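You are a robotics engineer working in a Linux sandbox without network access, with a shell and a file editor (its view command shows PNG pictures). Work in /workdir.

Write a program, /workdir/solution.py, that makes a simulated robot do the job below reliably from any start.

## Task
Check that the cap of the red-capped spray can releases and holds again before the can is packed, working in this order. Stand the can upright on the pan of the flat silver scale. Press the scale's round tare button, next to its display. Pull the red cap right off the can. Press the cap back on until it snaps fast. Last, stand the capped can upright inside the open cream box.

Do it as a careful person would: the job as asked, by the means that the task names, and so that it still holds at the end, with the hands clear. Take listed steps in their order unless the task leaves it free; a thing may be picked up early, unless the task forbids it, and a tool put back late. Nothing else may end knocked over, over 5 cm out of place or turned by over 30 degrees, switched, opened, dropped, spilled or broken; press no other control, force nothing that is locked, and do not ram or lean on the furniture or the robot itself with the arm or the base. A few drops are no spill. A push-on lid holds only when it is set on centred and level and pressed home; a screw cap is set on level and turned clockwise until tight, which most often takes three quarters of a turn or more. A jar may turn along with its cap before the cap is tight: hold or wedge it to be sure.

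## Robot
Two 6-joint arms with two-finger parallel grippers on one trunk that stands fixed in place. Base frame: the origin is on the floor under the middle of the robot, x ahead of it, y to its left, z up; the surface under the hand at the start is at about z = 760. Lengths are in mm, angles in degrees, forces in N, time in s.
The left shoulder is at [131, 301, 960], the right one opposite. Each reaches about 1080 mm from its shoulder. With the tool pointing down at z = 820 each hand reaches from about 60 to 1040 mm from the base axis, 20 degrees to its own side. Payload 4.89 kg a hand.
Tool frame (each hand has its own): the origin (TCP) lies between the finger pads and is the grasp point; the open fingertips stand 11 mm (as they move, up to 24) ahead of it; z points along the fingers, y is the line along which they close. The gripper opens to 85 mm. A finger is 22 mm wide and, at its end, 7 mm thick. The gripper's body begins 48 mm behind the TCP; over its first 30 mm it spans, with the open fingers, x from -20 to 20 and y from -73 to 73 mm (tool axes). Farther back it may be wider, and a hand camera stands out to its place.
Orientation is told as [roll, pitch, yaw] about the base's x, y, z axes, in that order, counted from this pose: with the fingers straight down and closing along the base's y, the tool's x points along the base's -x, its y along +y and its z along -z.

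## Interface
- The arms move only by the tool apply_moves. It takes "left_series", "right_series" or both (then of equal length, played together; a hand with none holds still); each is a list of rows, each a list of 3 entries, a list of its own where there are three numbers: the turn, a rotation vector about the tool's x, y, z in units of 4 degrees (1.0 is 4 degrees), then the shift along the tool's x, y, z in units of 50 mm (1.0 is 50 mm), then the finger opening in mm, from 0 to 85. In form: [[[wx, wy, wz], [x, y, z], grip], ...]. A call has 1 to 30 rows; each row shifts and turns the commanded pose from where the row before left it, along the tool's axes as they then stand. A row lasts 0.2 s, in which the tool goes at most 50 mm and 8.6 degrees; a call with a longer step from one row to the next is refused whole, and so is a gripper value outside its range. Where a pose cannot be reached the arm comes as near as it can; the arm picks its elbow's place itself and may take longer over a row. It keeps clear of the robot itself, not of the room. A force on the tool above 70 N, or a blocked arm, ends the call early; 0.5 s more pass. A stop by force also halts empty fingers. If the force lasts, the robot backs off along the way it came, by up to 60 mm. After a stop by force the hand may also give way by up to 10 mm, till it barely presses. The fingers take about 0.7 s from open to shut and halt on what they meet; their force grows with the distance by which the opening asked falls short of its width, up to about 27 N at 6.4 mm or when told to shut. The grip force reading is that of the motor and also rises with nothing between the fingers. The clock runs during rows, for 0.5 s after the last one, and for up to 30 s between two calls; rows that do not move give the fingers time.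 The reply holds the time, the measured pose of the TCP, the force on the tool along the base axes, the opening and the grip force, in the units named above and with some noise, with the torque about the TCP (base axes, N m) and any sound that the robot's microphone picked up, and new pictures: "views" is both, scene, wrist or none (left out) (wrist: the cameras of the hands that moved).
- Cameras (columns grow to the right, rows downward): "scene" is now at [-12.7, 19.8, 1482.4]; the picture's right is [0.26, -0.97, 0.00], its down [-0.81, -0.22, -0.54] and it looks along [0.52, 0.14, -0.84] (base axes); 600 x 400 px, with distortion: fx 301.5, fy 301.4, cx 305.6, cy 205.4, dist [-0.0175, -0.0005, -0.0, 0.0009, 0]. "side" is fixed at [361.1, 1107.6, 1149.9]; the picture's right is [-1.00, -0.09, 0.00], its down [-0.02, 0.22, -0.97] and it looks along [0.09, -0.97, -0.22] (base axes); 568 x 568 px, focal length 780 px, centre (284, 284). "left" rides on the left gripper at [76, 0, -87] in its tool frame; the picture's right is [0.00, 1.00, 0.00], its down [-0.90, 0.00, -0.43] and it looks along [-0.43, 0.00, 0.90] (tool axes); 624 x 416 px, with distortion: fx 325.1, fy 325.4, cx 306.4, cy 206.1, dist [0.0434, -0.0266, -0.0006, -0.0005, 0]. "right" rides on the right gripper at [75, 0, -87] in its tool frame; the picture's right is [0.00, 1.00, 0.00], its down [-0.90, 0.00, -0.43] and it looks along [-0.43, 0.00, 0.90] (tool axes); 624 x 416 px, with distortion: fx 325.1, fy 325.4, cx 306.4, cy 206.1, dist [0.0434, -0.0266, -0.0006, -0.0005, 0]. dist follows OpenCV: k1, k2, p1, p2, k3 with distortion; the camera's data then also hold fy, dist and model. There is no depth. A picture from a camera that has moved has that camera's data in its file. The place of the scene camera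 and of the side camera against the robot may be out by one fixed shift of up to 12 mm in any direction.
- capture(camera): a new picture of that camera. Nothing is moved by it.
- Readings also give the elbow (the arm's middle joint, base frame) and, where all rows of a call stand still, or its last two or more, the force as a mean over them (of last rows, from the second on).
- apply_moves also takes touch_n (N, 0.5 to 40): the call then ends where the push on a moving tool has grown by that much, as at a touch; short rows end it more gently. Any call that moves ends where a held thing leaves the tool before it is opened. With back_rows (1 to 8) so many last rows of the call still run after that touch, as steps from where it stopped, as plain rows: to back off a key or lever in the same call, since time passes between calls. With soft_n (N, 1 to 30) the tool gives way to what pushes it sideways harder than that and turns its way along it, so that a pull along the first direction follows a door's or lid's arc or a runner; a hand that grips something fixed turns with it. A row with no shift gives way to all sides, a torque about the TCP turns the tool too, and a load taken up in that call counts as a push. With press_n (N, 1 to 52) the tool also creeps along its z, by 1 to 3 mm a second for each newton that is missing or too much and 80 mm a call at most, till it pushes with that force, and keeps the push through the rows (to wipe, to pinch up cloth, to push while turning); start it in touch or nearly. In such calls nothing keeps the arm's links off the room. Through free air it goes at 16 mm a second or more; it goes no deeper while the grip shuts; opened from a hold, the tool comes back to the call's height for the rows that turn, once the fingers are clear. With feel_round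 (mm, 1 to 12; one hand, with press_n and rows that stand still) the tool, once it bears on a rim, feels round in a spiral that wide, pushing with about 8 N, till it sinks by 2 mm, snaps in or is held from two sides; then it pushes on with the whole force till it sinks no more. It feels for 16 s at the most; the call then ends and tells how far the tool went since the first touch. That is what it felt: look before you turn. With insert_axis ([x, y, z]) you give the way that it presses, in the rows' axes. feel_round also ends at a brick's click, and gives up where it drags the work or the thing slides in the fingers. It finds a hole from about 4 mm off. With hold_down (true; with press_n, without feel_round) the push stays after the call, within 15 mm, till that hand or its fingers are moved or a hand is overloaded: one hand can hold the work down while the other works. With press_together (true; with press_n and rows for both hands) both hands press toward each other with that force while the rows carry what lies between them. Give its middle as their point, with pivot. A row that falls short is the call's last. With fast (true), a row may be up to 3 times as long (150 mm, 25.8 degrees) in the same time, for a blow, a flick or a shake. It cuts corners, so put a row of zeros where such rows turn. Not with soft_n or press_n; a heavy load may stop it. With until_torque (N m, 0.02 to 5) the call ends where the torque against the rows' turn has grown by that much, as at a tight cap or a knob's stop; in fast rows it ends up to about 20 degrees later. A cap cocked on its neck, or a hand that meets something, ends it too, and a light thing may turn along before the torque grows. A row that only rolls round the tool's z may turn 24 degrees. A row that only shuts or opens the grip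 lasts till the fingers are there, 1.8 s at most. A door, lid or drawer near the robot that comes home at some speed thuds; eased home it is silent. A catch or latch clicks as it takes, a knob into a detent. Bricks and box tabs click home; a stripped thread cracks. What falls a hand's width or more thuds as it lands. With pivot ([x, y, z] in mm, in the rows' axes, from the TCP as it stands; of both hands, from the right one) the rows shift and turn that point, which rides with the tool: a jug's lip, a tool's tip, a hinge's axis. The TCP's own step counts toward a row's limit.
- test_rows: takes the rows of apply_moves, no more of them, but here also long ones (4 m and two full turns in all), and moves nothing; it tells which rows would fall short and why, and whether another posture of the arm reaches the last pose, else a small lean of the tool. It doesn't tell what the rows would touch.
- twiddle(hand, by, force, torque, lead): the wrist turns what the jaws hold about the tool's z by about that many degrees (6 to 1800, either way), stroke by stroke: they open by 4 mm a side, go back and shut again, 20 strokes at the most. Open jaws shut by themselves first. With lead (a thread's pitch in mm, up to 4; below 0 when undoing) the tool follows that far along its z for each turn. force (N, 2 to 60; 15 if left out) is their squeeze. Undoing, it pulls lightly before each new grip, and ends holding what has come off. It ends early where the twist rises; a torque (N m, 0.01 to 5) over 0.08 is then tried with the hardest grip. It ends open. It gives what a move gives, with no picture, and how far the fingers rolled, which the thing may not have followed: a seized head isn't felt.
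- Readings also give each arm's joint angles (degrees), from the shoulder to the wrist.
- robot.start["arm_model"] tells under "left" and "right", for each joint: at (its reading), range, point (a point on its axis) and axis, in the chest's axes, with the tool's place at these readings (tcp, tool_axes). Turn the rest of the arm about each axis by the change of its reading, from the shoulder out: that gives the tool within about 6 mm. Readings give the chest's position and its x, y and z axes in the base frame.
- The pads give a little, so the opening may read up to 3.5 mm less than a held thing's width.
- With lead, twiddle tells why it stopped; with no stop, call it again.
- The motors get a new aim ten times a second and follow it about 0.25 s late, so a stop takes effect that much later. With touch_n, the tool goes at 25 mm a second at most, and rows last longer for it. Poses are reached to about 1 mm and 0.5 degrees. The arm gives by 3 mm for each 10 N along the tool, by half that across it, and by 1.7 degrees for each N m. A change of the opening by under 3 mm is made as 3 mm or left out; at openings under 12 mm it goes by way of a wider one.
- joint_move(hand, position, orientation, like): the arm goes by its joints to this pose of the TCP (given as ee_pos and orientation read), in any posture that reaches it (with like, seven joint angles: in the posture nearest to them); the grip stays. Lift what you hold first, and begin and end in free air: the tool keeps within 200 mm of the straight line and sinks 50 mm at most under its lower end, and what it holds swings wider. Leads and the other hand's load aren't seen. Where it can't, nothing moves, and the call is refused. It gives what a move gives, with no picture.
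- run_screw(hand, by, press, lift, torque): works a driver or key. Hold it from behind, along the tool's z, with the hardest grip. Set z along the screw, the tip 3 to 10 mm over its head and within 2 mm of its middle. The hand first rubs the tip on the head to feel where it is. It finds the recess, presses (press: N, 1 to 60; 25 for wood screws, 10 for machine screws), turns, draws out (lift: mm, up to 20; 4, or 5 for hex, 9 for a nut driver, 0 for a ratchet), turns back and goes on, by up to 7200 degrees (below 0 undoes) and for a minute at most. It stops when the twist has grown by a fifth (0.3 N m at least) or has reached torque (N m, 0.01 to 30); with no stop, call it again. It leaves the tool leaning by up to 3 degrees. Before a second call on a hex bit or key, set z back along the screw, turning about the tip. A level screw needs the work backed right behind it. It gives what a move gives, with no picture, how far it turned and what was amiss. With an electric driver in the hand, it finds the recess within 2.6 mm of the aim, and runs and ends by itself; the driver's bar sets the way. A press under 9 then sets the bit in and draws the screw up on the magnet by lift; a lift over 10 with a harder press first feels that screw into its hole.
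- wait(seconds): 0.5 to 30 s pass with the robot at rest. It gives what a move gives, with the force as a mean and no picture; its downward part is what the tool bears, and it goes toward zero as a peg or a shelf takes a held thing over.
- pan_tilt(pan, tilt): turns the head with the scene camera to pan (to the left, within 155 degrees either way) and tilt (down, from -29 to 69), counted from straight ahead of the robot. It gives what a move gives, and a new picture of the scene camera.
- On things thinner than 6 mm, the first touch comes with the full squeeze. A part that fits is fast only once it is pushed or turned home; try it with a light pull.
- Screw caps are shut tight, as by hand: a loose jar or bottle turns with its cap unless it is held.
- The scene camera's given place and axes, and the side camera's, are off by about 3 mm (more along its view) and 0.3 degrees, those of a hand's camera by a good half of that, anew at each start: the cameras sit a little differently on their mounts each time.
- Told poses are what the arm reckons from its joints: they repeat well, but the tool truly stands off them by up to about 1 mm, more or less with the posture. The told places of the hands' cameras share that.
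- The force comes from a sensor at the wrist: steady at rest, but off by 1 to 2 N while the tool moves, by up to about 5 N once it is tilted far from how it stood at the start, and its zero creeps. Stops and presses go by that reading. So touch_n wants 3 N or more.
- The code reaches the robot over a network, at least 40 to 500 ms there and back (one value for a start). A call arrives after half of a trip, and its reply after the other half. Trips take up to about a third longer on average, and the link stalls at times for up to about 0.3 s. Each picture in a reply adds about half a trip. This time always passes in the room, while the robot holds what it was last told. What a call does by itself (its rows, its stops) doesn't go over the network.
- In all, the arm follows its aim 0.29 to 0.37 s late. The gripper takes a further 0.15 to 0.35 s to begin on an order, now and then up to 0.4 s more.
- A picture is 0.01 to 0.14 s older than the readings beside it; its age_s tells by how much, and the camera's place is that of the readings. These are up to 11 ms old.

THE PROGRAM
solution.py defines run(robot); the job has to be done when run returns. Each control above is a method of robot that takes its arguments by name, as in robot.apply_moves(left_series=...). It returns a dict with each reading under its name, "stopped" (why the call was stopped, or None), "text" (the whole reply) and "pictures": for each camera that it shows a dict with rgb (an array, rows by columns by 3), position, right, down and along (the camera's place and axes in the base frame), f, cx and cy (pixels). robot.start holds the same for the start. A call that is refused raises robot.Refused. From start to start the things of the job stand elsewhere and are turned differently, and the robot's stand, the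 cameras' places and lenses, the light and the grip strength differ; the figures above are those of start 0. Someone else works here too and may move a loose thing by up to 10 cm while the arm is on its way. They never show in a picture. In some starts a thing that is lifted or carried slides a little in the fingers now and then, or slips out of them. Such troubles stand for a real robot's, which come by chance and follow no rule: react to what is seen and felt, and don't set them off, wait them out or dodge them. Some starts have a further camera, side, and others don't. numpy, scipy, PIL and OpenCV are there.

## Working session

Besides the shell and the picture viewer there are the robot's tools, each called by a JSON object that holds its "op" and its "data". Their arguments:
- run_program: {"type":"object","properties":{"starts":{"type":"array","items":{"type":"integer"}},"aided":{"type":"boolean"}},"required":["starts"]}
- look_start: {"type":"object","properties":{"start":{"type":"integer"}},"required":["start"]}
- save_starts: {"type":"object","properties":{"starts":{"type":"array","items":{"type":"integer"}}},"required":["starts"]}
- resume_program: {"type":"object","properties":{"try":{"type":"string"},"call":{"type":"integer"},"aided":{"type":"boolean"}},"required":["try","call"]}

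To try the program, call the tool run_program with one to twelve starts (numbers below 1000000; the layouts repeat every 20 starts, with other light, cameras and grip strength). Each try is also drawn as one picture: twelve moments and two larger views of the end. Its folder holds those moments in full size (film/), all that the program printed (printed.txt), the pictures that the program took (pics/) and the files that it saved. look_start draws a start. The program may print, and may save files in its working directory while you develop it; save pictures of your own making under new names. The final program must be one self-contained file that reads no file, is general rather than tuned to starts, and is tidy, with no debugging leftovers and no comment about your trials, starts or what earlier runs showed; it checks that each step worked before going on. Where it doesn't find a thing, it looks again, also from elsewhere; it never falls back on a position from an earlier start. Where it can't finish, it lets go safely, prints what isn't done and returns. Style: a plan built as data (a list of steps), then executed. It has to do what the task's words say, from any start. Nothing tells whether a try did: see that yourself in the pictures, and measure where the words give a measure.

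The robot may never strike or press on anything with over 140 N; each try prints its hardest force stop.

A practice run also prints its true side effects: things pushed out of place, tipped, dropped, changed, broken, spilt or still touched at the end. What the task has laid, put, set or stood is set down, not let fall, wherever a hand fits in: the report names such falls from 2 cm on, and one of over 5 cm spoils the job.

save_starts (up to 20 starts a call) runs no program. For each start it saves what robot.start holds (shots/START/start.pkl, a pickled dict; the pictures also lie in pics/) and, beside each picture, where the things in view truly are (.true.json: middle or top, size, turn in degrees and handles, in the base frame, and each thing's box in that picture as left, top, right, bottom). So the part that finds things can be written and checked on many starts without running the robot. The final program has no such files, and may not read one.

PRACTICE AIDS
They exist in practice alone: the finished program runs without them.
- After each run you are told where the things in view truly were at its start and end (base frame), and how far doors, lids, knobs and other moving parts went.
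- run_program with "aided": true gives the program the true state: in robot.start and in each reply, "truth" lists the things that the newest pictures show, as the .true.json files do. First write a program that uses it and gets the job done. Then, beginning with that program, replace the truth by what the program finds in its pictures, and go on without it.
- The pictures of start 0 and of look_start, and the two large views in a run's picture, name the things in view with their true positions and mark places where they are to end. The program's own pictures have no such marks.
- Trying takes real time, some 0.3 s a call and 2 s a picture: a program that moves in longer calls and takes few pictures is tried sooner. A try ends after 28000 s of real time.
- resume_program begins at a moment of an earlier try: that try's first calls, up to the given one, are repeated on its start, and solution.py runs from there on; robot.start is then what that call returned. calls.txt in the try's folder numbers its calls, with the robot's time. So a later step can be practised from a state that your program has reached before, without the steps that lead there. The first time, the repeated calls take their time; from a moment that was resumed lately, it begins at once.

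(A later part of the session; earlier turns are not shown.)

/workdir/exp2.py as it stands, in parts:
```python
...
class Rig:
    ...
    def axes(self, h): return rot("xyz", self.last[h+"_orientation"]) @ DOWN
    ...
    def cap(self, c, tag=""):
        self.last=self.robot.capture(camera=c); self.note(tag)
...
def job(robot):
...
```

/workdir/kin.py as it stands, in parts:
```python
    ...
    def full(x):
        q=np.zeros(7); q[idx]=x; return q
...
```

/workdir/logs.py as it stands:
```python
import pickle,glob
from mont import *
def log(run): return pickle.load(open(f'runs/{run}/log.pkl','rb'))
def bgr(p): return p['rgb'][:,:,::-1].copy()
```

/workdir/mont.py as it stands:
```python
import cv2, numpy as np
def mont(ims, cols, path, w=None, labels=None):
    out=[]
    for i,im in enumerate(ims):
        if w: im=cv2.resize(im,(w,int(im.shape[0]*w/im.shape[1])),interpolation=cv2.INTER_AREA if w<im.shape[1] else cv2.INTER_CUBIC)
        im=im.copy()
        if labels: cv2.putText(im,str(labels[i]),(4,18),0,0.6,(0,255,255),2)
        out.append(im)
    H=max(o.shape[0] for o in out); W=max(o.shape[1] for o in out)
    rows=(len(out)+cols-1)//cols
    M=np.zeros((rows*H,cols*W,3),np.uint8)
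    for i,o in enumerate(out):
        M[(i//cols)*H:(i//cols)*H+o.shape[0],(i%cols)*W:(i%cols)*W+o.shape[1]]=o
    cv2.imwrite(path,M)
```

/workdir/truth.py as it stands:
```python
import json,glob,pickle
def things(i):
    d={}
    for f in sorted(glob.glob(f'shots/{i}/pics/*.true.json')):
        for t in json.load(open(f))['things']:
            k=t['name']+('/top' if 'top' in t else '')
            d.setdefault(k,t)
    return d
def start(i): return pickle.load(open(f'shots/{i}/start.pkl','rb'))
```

View /workdir/v/m.png

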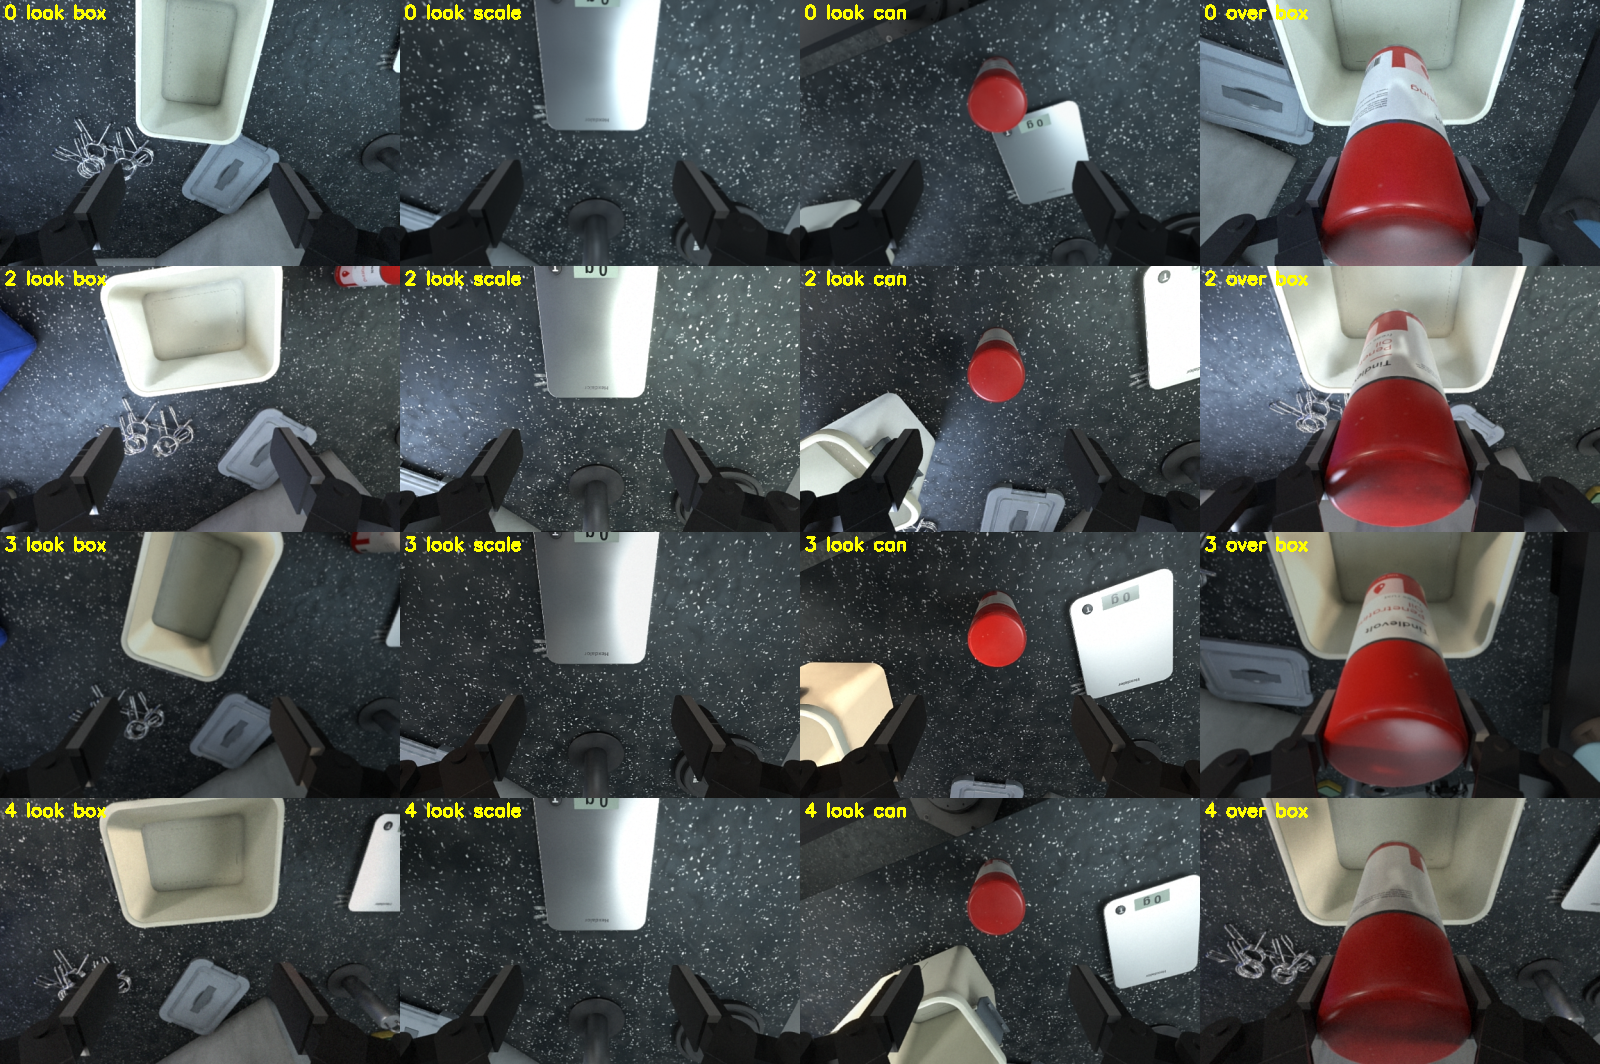

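```bash
cd /workdir; mkdir -p src; cat > src/10_view.py <<'E'
class View:
    """A picture together with the geometry of the camera that took it."""

    def __init__(self, picture):
        self.rgb = np.ascontiguousarray(picture["rgb"], dtype=np.uint8)
        self.origin = np.array(picture["position"], float)
        self.axes = np.array([picture[k] for k in ("right", "down", "along")], float)
        self.focal = np.array([picture["f"], picture.get("fy", picture["f"])], float)
        self.centre = np.array([picture["cx"], picture["cy"]], float)
        self.dist = np.array(picture.get("dist", np.zeros(5)), float)
        self.size = np.array(self.rgb.shape[1::-1])

    def project(self, points):
        """Pixels of base-frame points; what lies behind the camera lands far outside."""
        local = (np.asarray(points, float) - self.origin) @ self.axes.T
        depth = np.maximum(local[..., 2], 1.0)
        x, y = local[..., 0] / depth, local[..., 1] / depth
        k1, k2, p1, p2, k3 = self.dist
        r2 = np.minimum(x * x + y * y, 2.5)
        gain = 1 + r2 * (k1 + r2 * (k2 + r2 * k3))
        x, y = np.clip(x, -8, 8), np.clip(y, -8, 8)
        u = x * gain + 2 * p1 * x * y + p2 * (r2 + 2 * x * x)
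        v = y * gain + 2 * p2 * x * y + p1 * (r2 + 2 * y * y)
        return np.stack([u, v], -1) * self.focal + self.centre - 0.5

    def at_height(self, pixel, z):
        """The point at height z that is seen at this pixel."""
        plain = (np.asarray(pixel, float) + 0.5 - self.centre) / self.focal
        x, y = cv2.undistortPoints(plain.reshape(1, 1, 2), np.eye(3), self.dist).ravel()
        ray = np.array([x, y, 1.0]) @ self.axes
        return self.origin + ray * (z - self.origin[2]) / min(ray[2], -1e-3)

    def sees(self, points, margin=2):
        pixels = self.project(points)
        return np.all((pixels >= margin) & (pixels <= self.size - 1 - margin), axis=-1)

    def sample(self, image, points):
        """Values of an image of this view at a two-dimensional array of points."""
        pixels = self.project(points).astype(np.float32)
        return cv2.remap(image, pixels[..., 0], pixels[..., 1], cv2.INTER_LINEAR,
                         borderMode=cv2.BORDER_REPLICATE)
E
cat > dev.py <<'E'
import glob,sys
import numpy as np, cv2
from scipy.spatial.transform import Rotation
from scipy.optimize import least_squares, minimize
from logs import *
from truth import *
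np.set_printoptions(precision=1,suppress=True,linewidth=160)
for f in sorted(glob.glob('/workdir/src/*.py')): exec(compile(open(f).read(),f,'exec'))
E
python3 -c "
from dev import *
def rect(v,c,yaw,z,hx,hy,mm):
    a=np.radians(yaw); ex=np.array([np.cos(a),np.sin(a),0]); ey=np.array([-np.sin(a),np.cos(a),0])
    X,Y=np.meshgrid(np.arange(-hx,hx+.01,mm),np.arange(hy,-hy-.01,-mm))
    im=v.sample(v.rgb,np.array([c[0],c[1],z])+X[...,None]*ex+Y[...,None]*ey)[:,:,::-1].copy()
    for x in range(-hx,hx+1,10):
        cv2.line(im,(int((x+hx)/mm),0),(int((x+hx)/mm),12 if x%50==0 else 5),(0,255,255))
    for y in range(-hy,hy+1,10):
        cv2.line(im,(0,int((hy-y)/mm)),(12 if y%50==0 else 5,int((hy-y)/mm)),(0,255,255))
    return im
import json
from PIL import Image
def pic(f):
    d=json.load(open(f+'.json')); d['rgb']=np.array(Image.open(f+'.png').convert('RGB')); return d
ims=[rect(View(pic('runs/002_start7/pics/002_left')),(500,270),0,778,150,110,0.5)]
for tag,pics,T,r in log('003_start4'):
    if tag=='look box': b=T['A-marked box']; ims.append(rect(View(pics['right']),b['centre'],b['yaw'],937,150,110,0.5))
    if tag in('over btn','after btn2'): ims.append(rect(View(pics['left']),T['kitchen scale']['centre'],0,778,150,110,0.5))
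mont(ims,2,'v/m.png')
for s in (0,2,3,4):
  print([l[:8]+l[l.find('heard'):l.find('heard')+14] for l in open(f'runs/003_start{s}/printed.txt') if 'heard' in l])
"
```

```text
['press l heard: click |', 'pull r theard: pop | c', 'push r theard: snap | ']
['press l heard: click |', 'pull r theard: pop | c', 'push r theard: snap | ']
['press l heard: click |', 'pull r theard: pop | c', 'push r theard: snap | ']
['press l heard: click |', 'pull r theard: pop | c', 'push r theard: snap | ']
```

View /workdir/v/m.png

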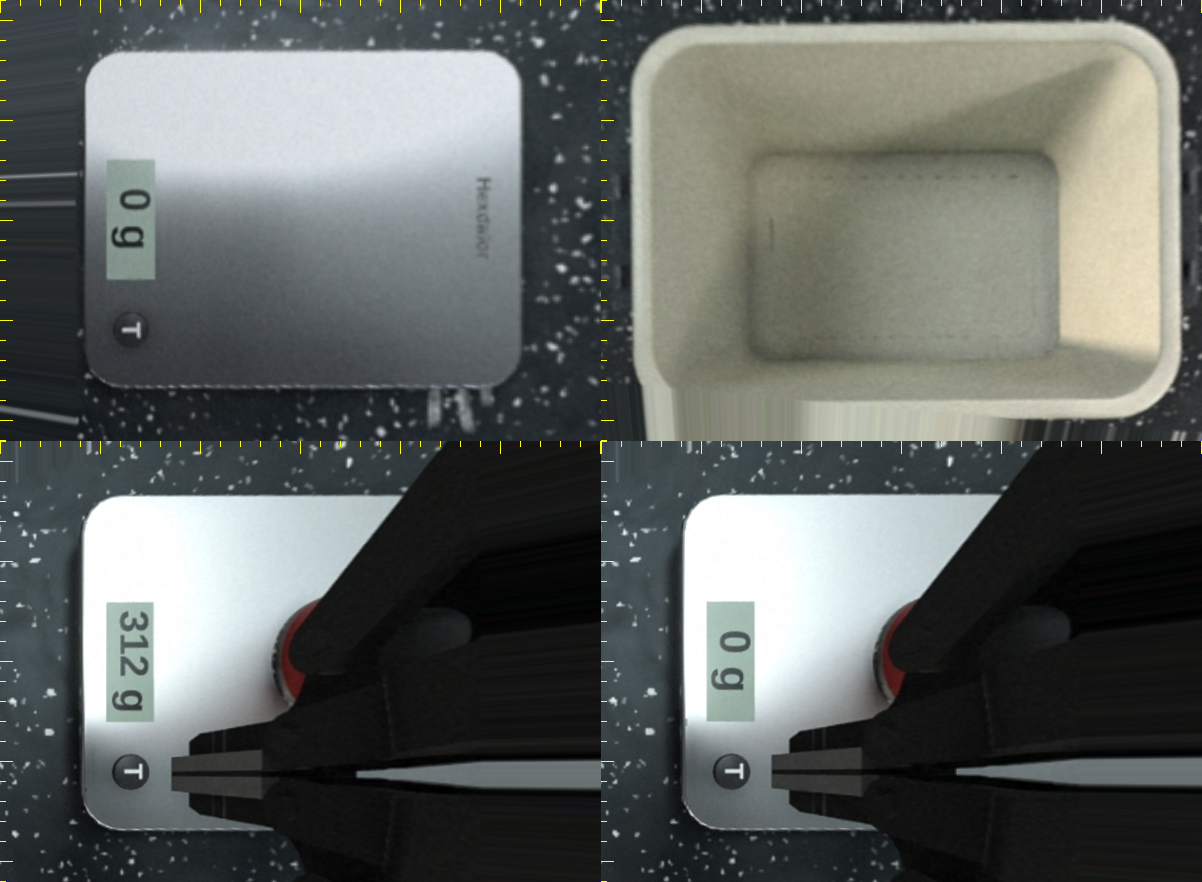

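```bash
cd /workdir; cat > src/00_head.py <<'E'
"""Weigh, tare, uncap, recap and pack a spray can with a two-armed robot.

The left hand stands the can on the scale, presses the tare button and holds the can's body.
The right hand pulls the cap off, presses it home again and stands the can in the box.
Lengths are in mm, angles in degrees and forces in N; places are in the robot's base frame.
"""
from collections import namedtuple

import cv2
import numpy as np
from scipy.optimize import least_squares, minimize
from scipy.spatial.transform import Rotation

# The things of the job.
TABLE_Z = 760.0
CAN_RADIUS, CAN_HEIGHT, CAP_HEIGHT = 33.0, 176.0, 46.0
PAN_Z, BOX_FLOOR_Z, RIM_Z = TABLE_Z + 18, TABLE_Z + 3, TABLE_Z + 177
Outline = namedtuple("Outline", "length width corner z")
SCALE = Outline(219.0, 169.0, 19.0, PAN_Z)
BOX = Outline(276.0, 197.0, 37.0, RIM_Z - 2)
BOX_FLOOR = (217.0, 142.0)
PAN_AT, DISPLAY_AT, BUTTON_AT = (18.0, 0.0), (-85.5, 0.0), (-85.5, -55.0)
BUTTON_RADIUS, BUTTON_Z = 9.0, PAN_Z + 3

UP = np.array([0.0, 0.0, 1.0])


# ---------------------------------------------------------------- geometry

def turn(axes, degrees):
    return Rotation.from_euler(axes, degrees, degrees=True).as_matrix()


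def heading(degrees):
    return np.array([np.cos(np.radians(degrees)), np.sin(np.radians(degrees)), 0.0])


def bearing(vector):
    return float(np.degrees(np.arctan2(vector[1], vector[0])))


def wrap(degrees, period=360.0):
    return (degrees + period / 2) % period - period / 2


def at(point, z):
    return np.array([point[0], point[1], z], float)


def flat_distance(a, b):
    return float(np.hypot(a[0] - b[0], a[1] - b[1]))


class Flat(namedtuple("Flat", "x y yaw shape score")):
    """A level rounded rectangle: the scale's plate or the box's rim."""

    @property
    def middle(self):
        return np.array([self.x, self.y, self.shape.z])

    def point(self, local):
        local = np.asarray(local, float)
        return (self.middle + local[..., :1] * heading(self.yaw)
                + local[..., 1:2] * heading(self.yaw + 90))

    def local(self, point):
        offset = np.asarray(point, float)[..., :2] - (self.x, self.y)
        return offset @ turn("z", self.yaw)[:2, :2]

    def gap(self, point):
        """Level distance of points from the outline, below zero inside it."""
        core = np.array(self.shape[:2]) / 2 - self.shape.corner
        beyond = np.abs(self.local(point)) - core
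        return (np.linalg.norm(np.maximum(beyond, 0), axis=-1)
                + np.minimum(beyond.max(axis=-1), 0) - self.shape.corner)


# ---------------------------------------------------------------- seeing

E
cat > src/20_flat.py <<'E'


def outline_points(shape, spacing=9.0):
    """Points round a rounded rectangle, in its own frame, and their inward normals."""
    half = np.array(shape[:2]) / 2 - shape.corner
    points, normals = [], []
    for side in range(4):
        out, along = heading(90 * side)[:2], heading(90 * side + 90)[:2]
        depth, reach = half[side % 2], half[1 - side % 2]
        for s in np.linspace(-reach, reach, int(2 * reach / spacing) + 1):
            points.append(out * (depth + shape.corner) + along * s)
            normals.append(-out)
        for angle in (22.5, 45.0, 67.5):
            radial = heading(90 * side + angle)[:2]
            points.append(out * depth + along * reach + radial * shape.corner)
            normals.append(-radial)
    return np.array(points), np.array(normals)


def brightness(view):
    """Logarithmic brightness with the worktop's specks taken out."""
    grey = cv2.GaussianBlur(view.rgb[..., :2].mean(axis=2).astype(np.float32), (0, 0), 0.6)
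    grey = cv2.morphologyEx(grey, cv2.MORPH_OPEN, np.ones((3, 3), np.uint8))
    return np.log(grey + 25)


def outline_candidates(view, bright, shape, near, reach, count, cell=3.0):
    """The best places and turns of a light outline on a darker ground, seen from straight above."""
    pad = int(np.hypot(shape.length, shape.width) / 2 / cell) + 2
    span = np.arange(-int(reach / cell) - pad, int(reach / cell) + pad + 1) * cell
    grid = np.stack(np.broadcast_arrays(near[0] + span[None], near[1] + span[:, None], shape.z), -1)
    plan = cv2.GaussianBlur(view.sample(bright, grid), (0, 0), 1.3)
    slope = np.stack(np.gradient(plan)[::-1])
    size = np.hypot(*slope) + 1e-6
    slope *= np.tanh(size / 0.08) / size * view.sees(grid, 4)
    points, normals = outline_points(shape)
    inner = len(span) - 2 * pad
    best, best_yaw = np.full((inner, inner), -1.0), np.zeros((inner, inner))
    for yaw in range(0, 180, 3):
        spin = turn("z", yaw)[:2, :2].T
        total = np.zeros((inner, inner), np.float32)
        for (i, j), normal in zip(np.rint(points @ spin / cell).astype(int) + pad,
                                  (normals @ spin).astype(np.float32)):
            window = slope[:, j:j + inner, i:i + inner]
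            total += normal[0] * window[0] + normal[1] * window[1]
        best_yaw[total > best] = yaw
        best = np.maximum(best, total)
    found = []
    for _ in range(count):
        j, i = np.unravel_index(best.argmax(), best.shape)
        found.append(Flat(*grid[j + pad, i + pad, :2], best_yaw[j, i], shape, 0.0))
        best[max(j - 6, 0):j + 7, max(i - 6, 0):i + 7] = -2
    return found


def fit_outline(view, bright, flat):
    """Settle an outline on the picture's edges; its score is the share of it that lies on one."""
    points, normals = outline_points(flat.shape, 5.0)
    pixel = np.linalg.norm(flat.middle - view.origin) / view.focal[0]
    for reach in (10.0, 5.0, 3.0):
        steps = np.arange(-reach - pixel, reach + pixel + 0.01, 0.25)
        across = points[:, None] + steps[:, None] * normals[:, None]
        rise = (view.sample(bright, flat.point(across + 1.2 * pixel * normals[:, None]))
                - view.sample(bright, flat.point(across - 1.2 * pixel * normals[:, None])))
        peak = rise.argmax(axis=1)
        edge = ((rise.max(axis=1) > 0.1) & (peak > 0) & (peak < len(steps) - 1)
                & view.sees(flat.point(points), 5))
        if edge.sum() < 20:
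            return flat._replace(score=0.0)
        seen = flat.point(across[np.arange(len(points)), peak])[edge]
        fit = least_squares(lambda p: Flat(*p, flat.shape, 0).gap(seen), flat[:3],
                            loss="cauchy", f_scale=pixel)
        flat = Flat(*fit.x, flat.shape, np.sum(np.abs(fit.fun) < 1.5 + pixel) / len(points))
    return flat


def patch(view, image, flat, centre, half, cell=0.5):
    """An upright cut-out of the scale's plate; rows run along its x, columns along its y."""
    x, y = (np.arange(-h, h + 0.01, cell) + c for h, c in zip(half, centre))
    return view.sample(image, flat.point(np.stack(np.meshgrid(x, y, indexing="ij"), -1)))


def panel_contrast(view, scale):
    """How much the places of the display and the button stand out from the plain plate."""
    colour = np.log(view.rgb.astype(np.float32) + 25)

    def mean(x, y, half):
        return patch(view, colour, scale, (x, y), half, 1.0).reshape(-1, 3).mean(axis=0)

    if not view.sees(scale.point([DISPLAY_AT, BUTTON_AT])).all():
        return 0.0
    green = (mean(*DISPLAY_AT, (9, 27)) - mean(DISPLAY_AT[0] + 21, 0, (4, 27))) @ (-0.5, 1, -0.5)
    dark = (mean(BUTTON_AT[0] + 19, BUTTON_AT[1], (4, 6)) - mean(*BUTTON_AT, (6, 6))).mean()
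    return float(np.clip(green / 0.08, 0, 1) + np.clip(dark / 0.5, 0, 1))


def find_scale(view, near, reach, least=0.55):
    """The scale, with its x pointing away from the display, or None."""
    bright = brightness(view)
    found = []
    for guess in outline_candidates(view, bright, SCALE, near, reach, 4):
        flat = fit_outline(view, bright, guess)
        for scale in (flat, flat._replace(yaw=flat.yaw - 180)):
            panel = panel_contrast(view, scale)
            if scale.score >= least and panel > 0.5:
                found.append((scale.score + 0.3 * panel, scale))
    return max(found, key=lambda f: f[0])[1] if found else None


def find_box(view, near, reach, least=0.5):
    """The box's rim, or None."""
    bright = brightness(view)
    found = []
    for guess in outline_candidates(view, bright, BOX, near, reach, 4):
        box = fit_outline(view, bright, guess)
        points, normals = outline_points(BOX)
        rim = box.point(points + 5 * normals)
        rim = rim[view.sees(rim)]
        if box.score >= least and len(rim):
            red, green, blue = np.median(view.sample(view.rgb, rim[None])[0], axis=0)
            if green > 70 and blue < 1.25 * red:
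                found.append(box)
    return max(found, key=lambda b: b.score) if found else None
E
cat > t_flat.py <<'E'
from dev import *
import time
def err(f,t,per):
    if f is None: return 'NONE'
    yaw=t['yaw']+(90 if per==360 else 0)
    return '%5.1f %5.1f y%5.1f s%.2f'%(f.x-t['centre'][0],f.y-t['centre'][1],wrap(f.yaw-yaw,per),f.score)
for i in range(20):
    s=start(i); T=things(i); v=View(s['pictures']['scene'])
    sc=T.get('kitchen scale') or dict(centre=np.array(T['kitchen scale pan/top']['top'])-(18,0,0),yaw=-90)
    t=time.time()
    f=find_scale(v,(500,0),600); b=find_box(v,(500,0),600)
    print(i,err(f,sc,360),'p%.2f %.2f'%((panel_contrast(v,f),panel_contrast(v,f._replace(yaw=f.yaw+180))) if f else (0,0)),'|',err(b,T['A-marked box'],180),'%.1fs'%(time.time()-t))
for s in (0,1,2,3,4,5):
    o=[]
    for tag,pics,T,r in log(f'003_start{s}'):
        if tag in('look box','over box'): o.append(err(find_box(View(pics['right']),T['A-marked box']['centre'],150,0.1),T['A-marked box'],180))
        if tag in('look scale','placed','over btn'): o.append(err(find_scale(View(pics['left']),T['kitchen scale']['centre'],150,0.1),T['kitchen scale'],360))
    print(s,' | '.join(o))
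E
python3 t_flat.py
```

```text
0  -1.1   3.9 y -0.2 s0.83 p1.00 0.01 |   6.1  -2.9 y  0.6 s0.95 2.8s
1  -0.6  -3.5 y  0.1 s1.00 p1.52 0.06 |   6.2 -11.0 y  0.7 s0.94 2.7s
2   4.1  -0.5 y -0.4 s0.99 p1.79 0.08 |   3.5  -7.9 y -0.2 s0.85 2.8s
3   4.9  -5.6 y  0.0 s1.00 p1.47 0.07 |   7.0  -8.5 y  0.3 s0.99 2.8s
4   5.8  -4.5 y -0.3 s1.00 p1.65 0.02 |   5.7  -6.7 y  0.7 s0.98 2.9s
5  -1.6   4.0 y  0.2 s1.00 p1.45 0.00 |   4.1   0.2 y -0.5 s0.70 2.9s
6  -5.5  -8.3 y -0.2 s1.00 p1.61 0.06 |  -3.2  -5.8 y  0.3 s0.97 2.9s
7  13.3   4.5 y  0.2 s0.99 p1.62 0.05 |  15.0   1.4 y -0.2 s0.92 2.9s
8  10.5   1.8 y  0.2 s0.98 p1.72 0.07 |  16.6   1.4 y -0.2 s0.70 2.9s
9  -0.8   0.9 y  0.2 s1.00 p1.82 0.05 |   3.1  -0.1 y  0.9 s0.94 2.9s
10   7.5 -10.1 y -0.1 s1.00 p1.83 0.04 |   6.9 -12.9 y -0.3 s0.96 3.0s
11   3.5  -2.8 y  0.3 s1.00 p1.66 0.05 |   8.7  -3.7 y  0.6 s0.99 2.9s
12   1.7   6.8 y  0.1 s1.00 p1.75 0.10 |  -0.2  10.4 y -0.2 s0.88 2.9s
13   6.2  -8.9 y  0.1 s1.00 p1.85 0.09 |   8.6  -9.7 y  0.6 s0.94 2.9s
14 -11.9  11.3 y -0.0 s1.00 p1.59 0.08 | -12.7  11.0 y -0.4 s0.81 2.9s
15  11.5   9.8 y  0.1 s0.95 p1.46 0.06 |  12.7   2.4 y  0.3 s0.91 2.9s
16   7.6  -0.0 y  0.2 s0.91 p1.78 0.01 |  12.1   1.2 y  0.7 s0.90 2.9s
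17   4.8  -5.7 y  0.0 s1.00 p1.77 0.06 |  11.2 -12.0 y  0.3 s0.89 2.9s
18   2.3  12.9 y  0.6 s0.86 p1.84 0.06 |  15.5  -3.0 y -1.2 s0.72 2.9s
19   4.9 -10.1 y  0.3 s1.00 p1.67 0.03 |  12.2 -10.9 y  0.4 s0.92 2.9s
0  -5.3   0.2 y  0.7 s0.74 |  18.4   1.8 y179.9 s0.54 |  -4.3   1.9 y -0.1 s0.53 |  -4.1   1.5 y -0.3 s0.53 |  -4.2   0.6 y  0.7 s0.33
1  -6.1  -1.8 y  0.4 s0.74 |  24.2   2.4 y-179.8 s0.57 |   0.5   1.5 y  0.1 s0.74 |   0.4   1.4 y-179.9 s0.64 |  -3.9   2.1 y  0.4 s0.56
2  -2.0  -1.4 y  0.1 s0.77 |  22.1  -0.5 y179.8 s0.53 |  -0.9  -0.8 y -0.0 s0.56 |   0.1  -4.4 y  0.1 s0.45 |  -1.7   0.7 y  0.2 s0.31
3  -0.1  -2.4 y  0.4 s0.74 |  21.1   0.4 y179.8 s0.52 |  -2.1   0.9 y -0.1 s0.55 |  -0.6  -0.6 y -0.5 s0.56 |   1.6   0.4 y  0.7 s0.47
4   1.7  -2.2 y  0.4 s0.67 |  22.3  -0.5 y-179.9 s0.54 |  -1.4  -0.5 y  0.2 s0.58 |   0.4  -1.2 y -0.2 s0.55 |   2.7  -2.1 y  0.6 s0.48
5   0.5   2.5 y  0.2 s0.81 |  23.6  -2.4 y-179.9 s0.52 |   0.3  -1.5 y -0.1 s0.65 |   1.2  -3.7 y  0.3 s0.44 |   2.4   1.5 y  0.0 s0.67
```

```bash
cd /workdir; cat > src/30_can.py <<'E'


class Can(namedtuple("Can", "cap axis score")):
    """A pose of the can or of its cap alone: the cap's middle and the way from foot to top."""

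    def along(self, height):
        """The point on the axis at this height over the can's foot."""
        return self.cap + (height - CAP_MIDDLE) * self.axis

    @property
    def foot(self):
        return self.along(0.0)

    @property
    def tilt(self):
        return float(np.degrees(np.arccos(np.clip(self.axis[2], -1, 1))))


CAP_MIDDLE = CAN_HEIGHT - CAP_HEIGHT / 2
CAP_TOP = CAN_HEIGHT - 2.0
# Bands round the can: lower and upper height over the foot, and what is seen there.
CAP_BANDS = ((CAN_HEIGHT - CAP_HEIGHT, CAP_TOP, "red"),)
BODY_BANDS = ((3.0, 12.0, "red"), (12.0, 54.0, "mixed"), (54.0, 126.0, "white"))
CAN_BANDS = BODY_BANDS + CAP_BANDS


class Colours:
    """What a picture tells about where the can's red and white bands are."""

    def __init__(self, view):
        self.view = view
        rgb = cv2.GaussianBlur(view.rgb.astype(np.float32), (0, 0), 0.7)
        r, g, b = np.moveaxis(rgb, 2, 0)
        excess = r - np.maximum(g, b) - np.maximum(g - b, 0)
        block = np.ones((5, 5), np.uint8)
        sure = (excess > 18) & (excess > 0.14 * (r + 30))
        self.red = (np.clip(excess / np.maximum(cv2.dilate(excess, block), 18), 0, 1)
                    * cv2.dilate(sure.astype(np.uint8), block)).astype(np.float32)
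        self.strong = (excess > 25) & (excess > 0.3 * (r + 30))
        grey = cv2.medianBlur(view.rgb[..., 1].copy(), 5).astype(np.float32)
        ground = np.percentile(grey, 35)
        light = np.clip((grey - 1.15 * ground) / (0.6 * ground + 10), 0, 1)
        weights = {"red": 2 * self.red - 1,
                   "mixed": 0.4 * (np.maximum(light, self.red) - 0.5) + 0.3 * self.red,
                   "white": 0.4 * (light - 0.5) - 0.4 * self.red}
        self.sums = {name: np.cumsum(np.pad(w, 1), axis=1, dtype=np.float32)
                     for name, w in weights.items()}

    def blobs(self, least=25):
        """Middles and areas of the red patches, the largest first."""
        mask = cv2.morphologyEx(self.strong.astype(np.uint8), cv2.MORPH_OPEN, np.ones((3, 3)))
        hulls = [cv2.moments(cv2.convexHull(c)) for c in
                 cv2.findContours(mask, cv2.RETR_EXTERNAL, cv2.CHAIN_APPROX_SIMPLE)[0]]
        hulls = sorted((m for m in hulls if m["m00"] >= least), key=lambda m: -m["m00"])
        return [(np.array([m["m10"], m["m01"]]) / m["m00"], m["m00"]) for m in hulls]

    def enclosed(self, name, loops):
        """The summed weight and the area in the picture inside each closed loop of points."""
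        pixels = self.view.project(loops)
        after = np.roll(pixels, -1, axis=1)
        middle, rise = (pixels + after) / 2, (after - pixels)[..., 1]
        sums = cv2.remap(self.sums[name], (middle[..., 0] + 0.5).astype(np.float32),
                         (middle[..., 1] + 1).astype(np.float32), cv2.INTER_LINEAR,
                         borderMode=cv2.BORDER_REPLICATE)
        area = (middle[..., 0] * rise).sum(axis=1)
        return (sums * rise).sum(axis=1) * np.sign(area), np.abs(area)

    def agreement(self, caps, axes, bands, fine=32):
        """For each pose, how well the bands match the picture: about 1 for a perfect cap."""
        sight = self.view.origin - caps
        height = (sight * axes).sum(axis=1)
        side = sight - height[:, None] * axes + 1e-6
        distance = np.linalg.norm(side, axis=1)
        front = side / distance[:, None]
        beside = np.cross(axes, front)
        limit = np.arccos(np.minimum(CAN_RADIUS / distance, 1.0))[:, None]

        def surface(angles, heights):
            ring = (np.cos(angles)[..., None] * front[:, None]
                    + np.sin(angles)[..., None] * beside[:, None])
            return caps[:, None] + CAN_RADIUS * ring + (heights - CAP_MIDDLE)[:, None] * axes[:, None]

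        rim = np.linspace(-1, 1, fine, endpoint=False)
        edge = np.linspace(0, 1, fine // 2, endpoint=False)
        sweep = np.r_[rim, np.ones_like(edge), -rim, -np.ones_like(edge)]
        rise = np.r_[np.zeros_like(rim), edge, np.ones_like(rim), 1 - edge]
        total = np.zeros(len(caps))
        for low, high, name in bands:
            total += self.enclosed(name, surface(limit * sweep, low + (high - low) * rise))[0]
        if CAP_BANDS[0] in bands:
            circle = np.broadcast_to(np.linspace(0, 2 * np.pi, 2 * fine, endpoint=False),
                                     (len(caps), 2 * fine))
            ends = [(CAP_TOP, height + CAP_MIDDLE > CAP_TOP)]
            if len(bands) == 1:
                ends.append((bands[0][0], height + CAP_MIDDLE < bands[0][0]))
            for end, facing in ends:
                total += facing * self.enclosed("red", surface(circle, np.full(2 * fine, end)))[0]
        return total

    def cap_area(self, point):
        """About how many pixels the cap covers at this place."""
        offset = point - self.view.origin
        distance = np.linalg.norm(offset)
        slant = max(offset @ self.view.axes[2] / distance, 0.4)
        return 4200.0 * (self.view.focal[0] / distance) ** 2 / slant ** 3


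def sphere(count):
    k = np.arange(count) + 0.5
    z = 1 - 2 * k / count
    angle = k * np.pi * (3 - np.sqrt(5))
    return np.stack([np.sqrt(1 - z * z) * np.cos(angle), np.sqrt(1 - z * z) * np.sin(angle), z], 1)


def match(looks, caps, axes, bands, anchor, fine=32):
    """The mean agreement of poses with several pictures, in units of the cap's size in each."""
    return np.mean([look.agreement(caps, axes, bands, fine) / look.cap_area(anchor)
                    for look in looks], axis=0)


def refine_can(looks, can, bands=CAN_BANDS, free="xyzab", spread=8.0):
    """Improve a pose by a shrinking random search over shifts (x, y, z) and tilts (a, b)."""
    rng = np.random.default_rng(0)
    across = np.linalg.svd(can.axis[None])[2][1:]
    scales = np.array([name in free for name in "xyzab"]) * (1, 1, 1, 0.012, 0.012)
    mean, root = np.zeros(5), np.diag(scales * spread)

    def poses(p):
        axes = can.axis + p[:, 3:] @ across
        return can.cap + p[:, :3], axes / np.linalg.norm(axes, axis=1, keepdims=True)

    for _ in range(6 + 2 * len(free)):
        tries = mean + rng.standard_normal((30 * len(free), 5)) @ root
        best = tries[np.argsort(-match(looks, *poses(tries), bands, can.cap))[:5 * len(free)]]
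        root = np.linalg.qr(np.r_[(best - mean) / np.sqrt(len(best)) * 0.9, root * 0.35], mode="r")
        mean = best.mean(axis=0)
    caps, axes = poses(mean[None])
    return Can(caps[0], axes[0], float(match(looks, caps, axes, bands, caps[0])[0]))


def lowest(caps, axes, bands):
    """The height of the lowest point of the can, or of the part of it that these bands cover."""
    ends = np.array([bands[0][0] - 3, bands[-1][1] + 2]) - CAP_MIDDLE
    return (caps[..., 2] + (axes[..., 2:] * ends).min(axis=-1)
            - CAN_RADIUS * np.sqrt(np.maximum(1 - axes[..., 2] ** 2, 0)))


def find_can(looks, bands=CAN_BANDS, near=None, reach=np.inf):
    """The best free pose of a can that rests on something, from the first picture's red patches."""
    view = looks[0].view
    axes = np.r_[[UP], sphere(400), [heading(a) for a in range(0, 360, 8)]]
    axes = axes[axes[:, 2] > (-0.3 if len(bands) > 1 else -1)]
    clearance = -lowest(np.zeros((len(axes), 3)), axes, bands)
    anchor_height = CAP_MIDDLE if CAP_BANDS[0] in bands else 25.0
    anchors = (anchor_height - CAP_MIDDLE) * axes
    guesses = []
    for pixel, _ in looks[0].blobs()[:4]:
        low, high = view.at_height(pixel, TABLE_Z), view.at_height(pixel, TABLE_Z + 1)
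        if not in_work_area(low, 250) or (near is not None and flat_distance(low, near) > reach):
            continue
        for support in (TABLE_Z, PAN_Z):
            rise = support - TABLE_Z + clearance + anchors[:, 2]
            caps = low + rise[:, None] * (high - low) - anchors
            scores = match(looks, caps, axes, bands, low + 100 * (high - low), 12)
            standing = axes[:, 2] > 0.7
            for group in (standing, ~standing):
                k = np.where(group, scores, -np.inf).argmax()
                guesses.append(Can(caps[k], axes[k], scores[k]))
    guesses = sorted(guesses, key=lambda c: -c.score)[:4]
    if not guesses:
        return None
    fits = [refine_can(looks, guess, bands) for guess in guesses]
    scores = match(looks, np.array([f.cap for f in fits]), np.array([f.axis for f in fits]),
                   bands, fits[0].cap)
    return fits[scores.argmax()]


def in_work_area(point, margin=0.0):
    return 170 - margin < point[0] < 800 + margin and abs(point[1]) < 650 + margin
E
cat > t_can.py <<'E'
from dev import *
import time
def tcap(T): 
    c=np.array(T['penetrating oil can']['centre']); l=np.array(T['lid']['centre']) if 'lid' in T else c+72*UP
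    return l,(l-c)/np.linalg.norm(l-c)
def err(c,T):
    if c is None: return 'NONE'
    l,u=tcap(T); d=c.cap-l
    return '%4.1f %4.1f %4.1f a%.1f s%.2f'%(*d,np.degrees(np.arccos(np.clip(u@c.axis,-1,1))),c.score)
if __name__=='__main__':
  for i in range(20):
    s=start(i); T=things(i); v=Colours(View(s['pictures']['scene']))
    t=time.time()
    c=find_can([v])
    print(i,err(c,T),'%.1fs'%(time.time()-t),end=' || ' if i%2==0 else '\n')
  for s in (0,1,2,3,4,5):
    o=[]
    for tag,pics,T,r in log(f'003_start{s}'):
        if tag in('look can','look can2','over cap','side','packed','placed'):
            v=Colours(View(pics['right' if tag in('over cap','packed') else 'left']))
            c=find_can([v]); o.append(tag[-4:]+' '+err(c,T))
    print(s,' | '.join(o))
E
python3 t_can.py
```

```text
0 -35.1 -19.3 49.0 a93.7 s0.75 0.7s || 1 -8.4 -6.2 10.6 a93.2 s0.79 0.7s
2 -27.3 -1.5 37.7 a36.6 s0.59 0.7s || 3 11.0 -3.7 -10.0 a1.1 s0.86 0.7s
4 16.4 -1.9 -22.4 a0.8 s0.87 0.7s || 5 -45.0 -3.7 47.5 a73.3 s0.55 0.7s
6  8.9 -10.4 -21.7 a1.0 s0.92 0.7s || 7 23.9  2.0 -15.4 a0.6 s0.78 0.7s
8 -12.7 -4.7 41.0 a90.1 s0.60 0.7s || 9 -62.5 -11.8 74.2 a80.5 s0.69 0.8s
10 13.7 -15.4 -22.1 a0.4 s0.88 0.8s || 11 16.3 -4.4 -15.6 a1.1 s0.72 0.7s
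12 24.5  1.7 -32.5 a2.1 s0.86 0.7s || 13 24.7 -16.8 -27.5 a1.1 s0.80 0.7s
14  2.2  9.5 -21.1 a1.4 s0.72 0.5s || 15 -30.5  5.6 44.0 a44.3 s0.56 0.5s
16 -1.1 -4.6 14.1 a97.1 s0.80 0.5s || 17 20.1 -6.2 -18.4 a0.6 s0.83 0.5s
18 13.0  2.8 -13.8 a1.2 s0.79 0.5s || 19  0.5 -9.2  7.2 a90.7 s0.76 0.5s
0  can -3.4  1.8 -0.8 a86.0 s0.90 | can2 -1.8  0.6 -6.1 a75.2 s0.97 | aced  0.8  1.1  3.9 a44.0 s0.99 | side -158.1 -623.4 -485.1 a76.0 s-0.01 |  cap  2.9 -0.7  2.6 a46.1 s0.55 | cked -3.9 -0.5 11.7 a71.1 s0.86
1  can  2.9  0.7 -7.5 a0.8 s0.86 | can2 -5.2  8.5 15.5 a87.4 s0.82 | aced -1.3 -7.6 -10.6 a4.2 s0.45 | side -22.8 141.4 122.2 a44.0 s0.14 |  cap -97.8 -123.9  9.8 a68.1 s0.09 | cked NONE
2  can  3.5 -1.4 -12.5 a0.3 s0.88 | can2 -0.6  3.1 -7.2 a95.0 s0.89 | aced  3.7 -0.4  4.1 a47.2 s0.96 | side -20.8 213.5 -11.4 a58.6 s0.24 |  cap  1.0 -2.2  4.1 a40.9 s0.80 | cked -1.4 -2.0  5.9 a64.5 s1.04
3  can  1.0  0.0 -8.1 a0.1 s0.90 | can2 -3.6  1.8 15.2 a66.4 s0.79 | aced  2.0  1.2  3.7 a46.6 s1.00 | side 21.5 193.0 -13.7 a59.0 s0.21 |  cap  5.3 -2.4  4.0 a47.4 s0.65 | cked  4.2  2.1  1.1 a55.9 s1.06
4  can  2.7 -1.2 -8.2 a0.6 s0.90 | can2  3.1 -1.5 -6.2 a0.3 s0.98 | aced  3.3 -0.9  6.3 a44.6 s0.99 | side -22.6 217.2 -1.9 a54.2 s0.21 |  cap  3.6 -4.9  8.5 a42.2 s0.90 | cked -6.6 -1.7 20.6 a83.7 s0.86
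5  can -0.7  0.2 11.6 a74.8 s0.92 | can2 -6.8 12.8 22.2 a100.8 s0.78 | aced  4.7 -1.0 -11.8 a3.0 s1.20 | side -6.9 150.6 116.8 a78.3 s0.15 |  cap -5.0 -116.3  4.5 a114.6 s0.59 | cked NONE
```

```bash
cd /workdir; cat >> dev.py <<'E'
def draw_can(v,c,im=None,col=(0,255,0),k=1):
    im=v.rgb[:,:,::-1].copy() if im is None else im
    e=np.linalg.svd(c.axis[None])[2][1:]; a=np.linspace(0,2*np.pi,40)
    for h in (0,130,CAP_TOP):
        p=v.project(c.along(h)+CAN_RADIUS*(np.cos(a)[:,None]*e[0]+np.sin(a)[:,None]*e[1]))
        cv2.polylines(im,[np.rint(((p+0.5)*k-0.5)*8).astype(np.int32)],False,col,1,cv2.LINE_AA,3)
    return im
def crop_can(v,cs,half=70,k=3,extra=None):
    im=cv2.resize(v.rgb[:,:,::-1] if extra is None else extra,None,fx=k,fy=k,interpolation=cv2.INTER_CUBIC)
    for c,col in zip(cs,((0,255,0),(255,128,0))):
        if c is not None: draw_can(v,c,im,col,k)
    u=(v.project(cs[0].along(120))*k).astype(int); h=half*k
    im=cv2.copyMakeBorder(im,h,h,h,h,0); u=np.clip(u,0,v.size*k)
    return im[u[1]:u[1]+2*h,u[0]:u[0]+2*h]
E
python3 -c "
from t_can import *
ims=[]
def go(pic,T,half,k):
    v=Colours(View(pic)); l,u=tcap(T); t=Can(l,u,0); f=find_can([v]); r=refine_can([v],t)
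    print(match([v],np.array([l,f.cap,r.cap]),np.array([u,f.axis,r.axis]),CAN_BANDS,l).round(2).tolist(),err(r,T))
    ims.append(crop_can(v.view,[t,f],half,k)); ims.append(crop_can(v.view,[t],half,k,cv2.cvtColor((v.red*255).astype(np.uint8),cv2.COLOR_GRAY2BGR)))
for i in (0,2): go(start(i)['pictures']['scene'],things(i),50,4)
for tag,pics,T,r in log('003_start2'):
    if tag in ('look can2','placed'): go(pics['left'],T,100,2)
mont(ims,4,'v/m.png')
"
```

```text
[0.67, 0.91, 0.84]  7.4 14.6 -24.9 a1.5 s0.91
[0.6, 0.67, 0.66] 14.2 -5.4 -19.0 a0.4 s0.71
[0.72, 0.84, 0.84]  3.8 -1.7 -10.4 a0.3 s0.95
[0.74, 0.99, 0.85]  8.2 -0.2 -7.7 a32.7 s0.95
```

View /workdir/v/m.png

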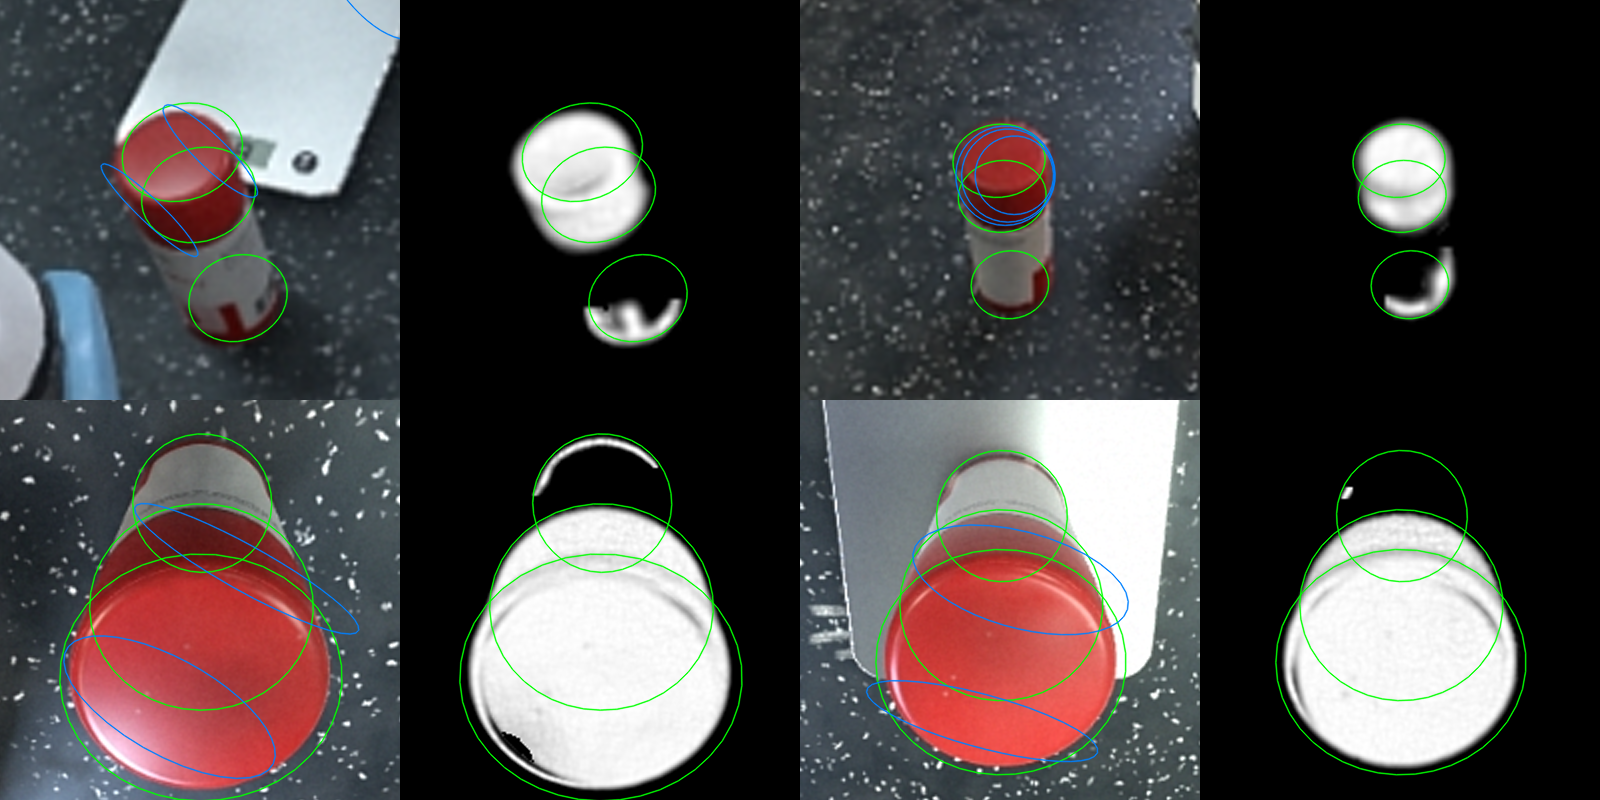

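```bash
cd /workdir; python3 - <<'E'
import re
s=open('src/30_can.py').read()
a=s.index('CAP_MIDDLE = '); b=s.index('class Colours')
s=s[:a]+'''CAP_RIM, CAP_MIDDLE, CAP_TOP = CAN_HEIGHT - CAP_HEIGHT, CAN_HEIGHT - CAP_HEIGHT / 2, CAN_HEIGHT - 1.5
CAP_RADII = [32.6, 30.5]
# Bands round the can's body: heights over the foot, what is seen there, and its weight.
BODY_BANDS = ((3.0, 12.0, "red", 0.3), (12.0, 54.0, "painted", 0.1), (54.0, 126.0, "white", 0.2))


'''+s[b:]
a=s.index('        weights = {'); b=s.index('        self.sums')
s=s[:a]+'''        weights = {"red": self.red, "painted": np.maximum(light, self.red), "white": light - self.red}
'''+s[b:]
a=s.index('    def agreement'); b=s.index('def sphere')
s=s[:a]+'''    def agreement(self, caps, axes, whole, fine=32):
        """For each pose: the red pixels and all pixels within the cap, and the body's match (0 to 1)."""
        sight = self.view.origin - caps
        height = (sight * axes).sum(axis=1)
        side = sight - height[:, None] * axes + 1e-6
        distance = np.linalg.norm(side, axis=1)
        front = side / distance[:, None]
        beside = np.cross(axes, front)

        def surface(angles, heights, radii):
            ring = (np.cos(angles)[..., None] * front[:, None]
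                    + np.sin(angles)[..., None] * beside[:, None])
            return (caps[:, None] + radii[:, None] * ring
                    + (heights - CAP_MIDDLE)[:, None] * axes[:, None])

        rim = np.linspace(-1, 1, fine, endpoint=False)
        edge = np.linspace(0, 1, fine // 2, endpoint=False)
        sweep = np.r_[rim, np.ones_like(edge), -rim, -np.ones_like(edge)]
        rise = np.r_[np.zeros_like(rim), edge, np.ones_like(rim), 1 - edge]

        def band(name, heights, radii):
            level = np.polyval(np.polyfit(heights, radii, 1), height + CAP_MIDDLE)
            limit = np.arccos(np.clip(level / distance, -1, 1))[:, None]
            return self.enclosed(name, surface(limit * sweep, np.interp(rise, (0, 1), heights),
                                               np.interp(rise, (0, 1), radii)))

        def end(level, radius):
            ones = np.ones(2 * fine)
            circle = np.linspace(0, 2 * np.pi, 2 * fine, endpoint=False) + np.zeros((len(caps), 1))
            return np.array(self.enclosed("red", surface(circle, level * ones, radius * ones)))

        cap = np.array(band("red", (CAP_RIM, CAP_TOP), CAP_RADII))
        cap += (height + CAP_MIDDLE > CAP_TOP) * end(CAP_TOP, CAP_RADII[1])
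        body = np.zeros(len(caps))
        if whole:
            for low, high, name, weight in BODY_BANDS:
                total, area = band(name, (low, high), (CAN_RADIUS, CAN_RADIUS))
                body += weight / 0.6 * total / (area + cap[1] * (high - low) / 2500 + 1e-6)
        else:
            cap += (height + CAP_MIDDLE < CAP_RIM) * end(CAP_RIM, CAP_RADII[0])
        return cap[0], cap[1], body


'''+s[b:]
s=s.replace('''        total = np.zeros(len(caps))
''','')
open('src/30_can.py','w').write(s)
E
python3 - <<'E'
from t_can import *
import dev
D=[]
for s in (0,2,3,4):
    for tag,pics,T,r in log(f'003_start{s}'):
        if tag in('look can','look can2','over cap','side','packed','placed'):
            v=Colours(View(pics['right' if tag in('over cap','packed') else 'left'])); D.append((v,*tcap(T)))
def f(p):
    dev.CAP_RADII[:]=p[:2]; dev.CAP_TOP=p[2]; dev.CAP_RIM=p[3]
    t=0
    for v,l,u in D:
        g=np.array([(x,y,0) for x in np.arange(-3,3.1,.75) for y in np.arange(-3,3.1,.75)])
        r,a,b=v.agreement(l+g,np.tile(u,(len(g),1)),True)
        t+=(2*r-a).max()/v.blobs()[0][1]
    return -t/len(D)
r=minimize(f,[32.6,30.5,174.5,130],method='Nelder-Mead',options=dict(initial_simplex=np.array([32.6,30.5,174.5,130])+np.r_[np.zeros((1,4)),np.eye(4)],maxfev=80))
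print(r.x.round(2).tolist(),r.fun)
E
```

```text
Traceback (most recent call last):
  File "<stdin>", line 1, in <module>
  File "/workdir/t_can.py", line 1, in <module>
    from dev import *
  File "/workdir/dev.py", line 8, in <module>
    for f in sorted(glob.glob('/workdir/src/*.py')): exec(compile(open(f).read(),f,'exec'))
                                                     ~~~~^^^^^^^^^^^^^^^^^^^^^^^^^^^^^^^^^^
  File "/workdir/src/30_can.py", line 120, in <module>
    def refine_can(looks, can, bands=CAN_BANDS, free="xyzab", spread=8.0):
                                     ^^^^^^^^^
NameError: name 'CAN_BANDS' is not defined
```

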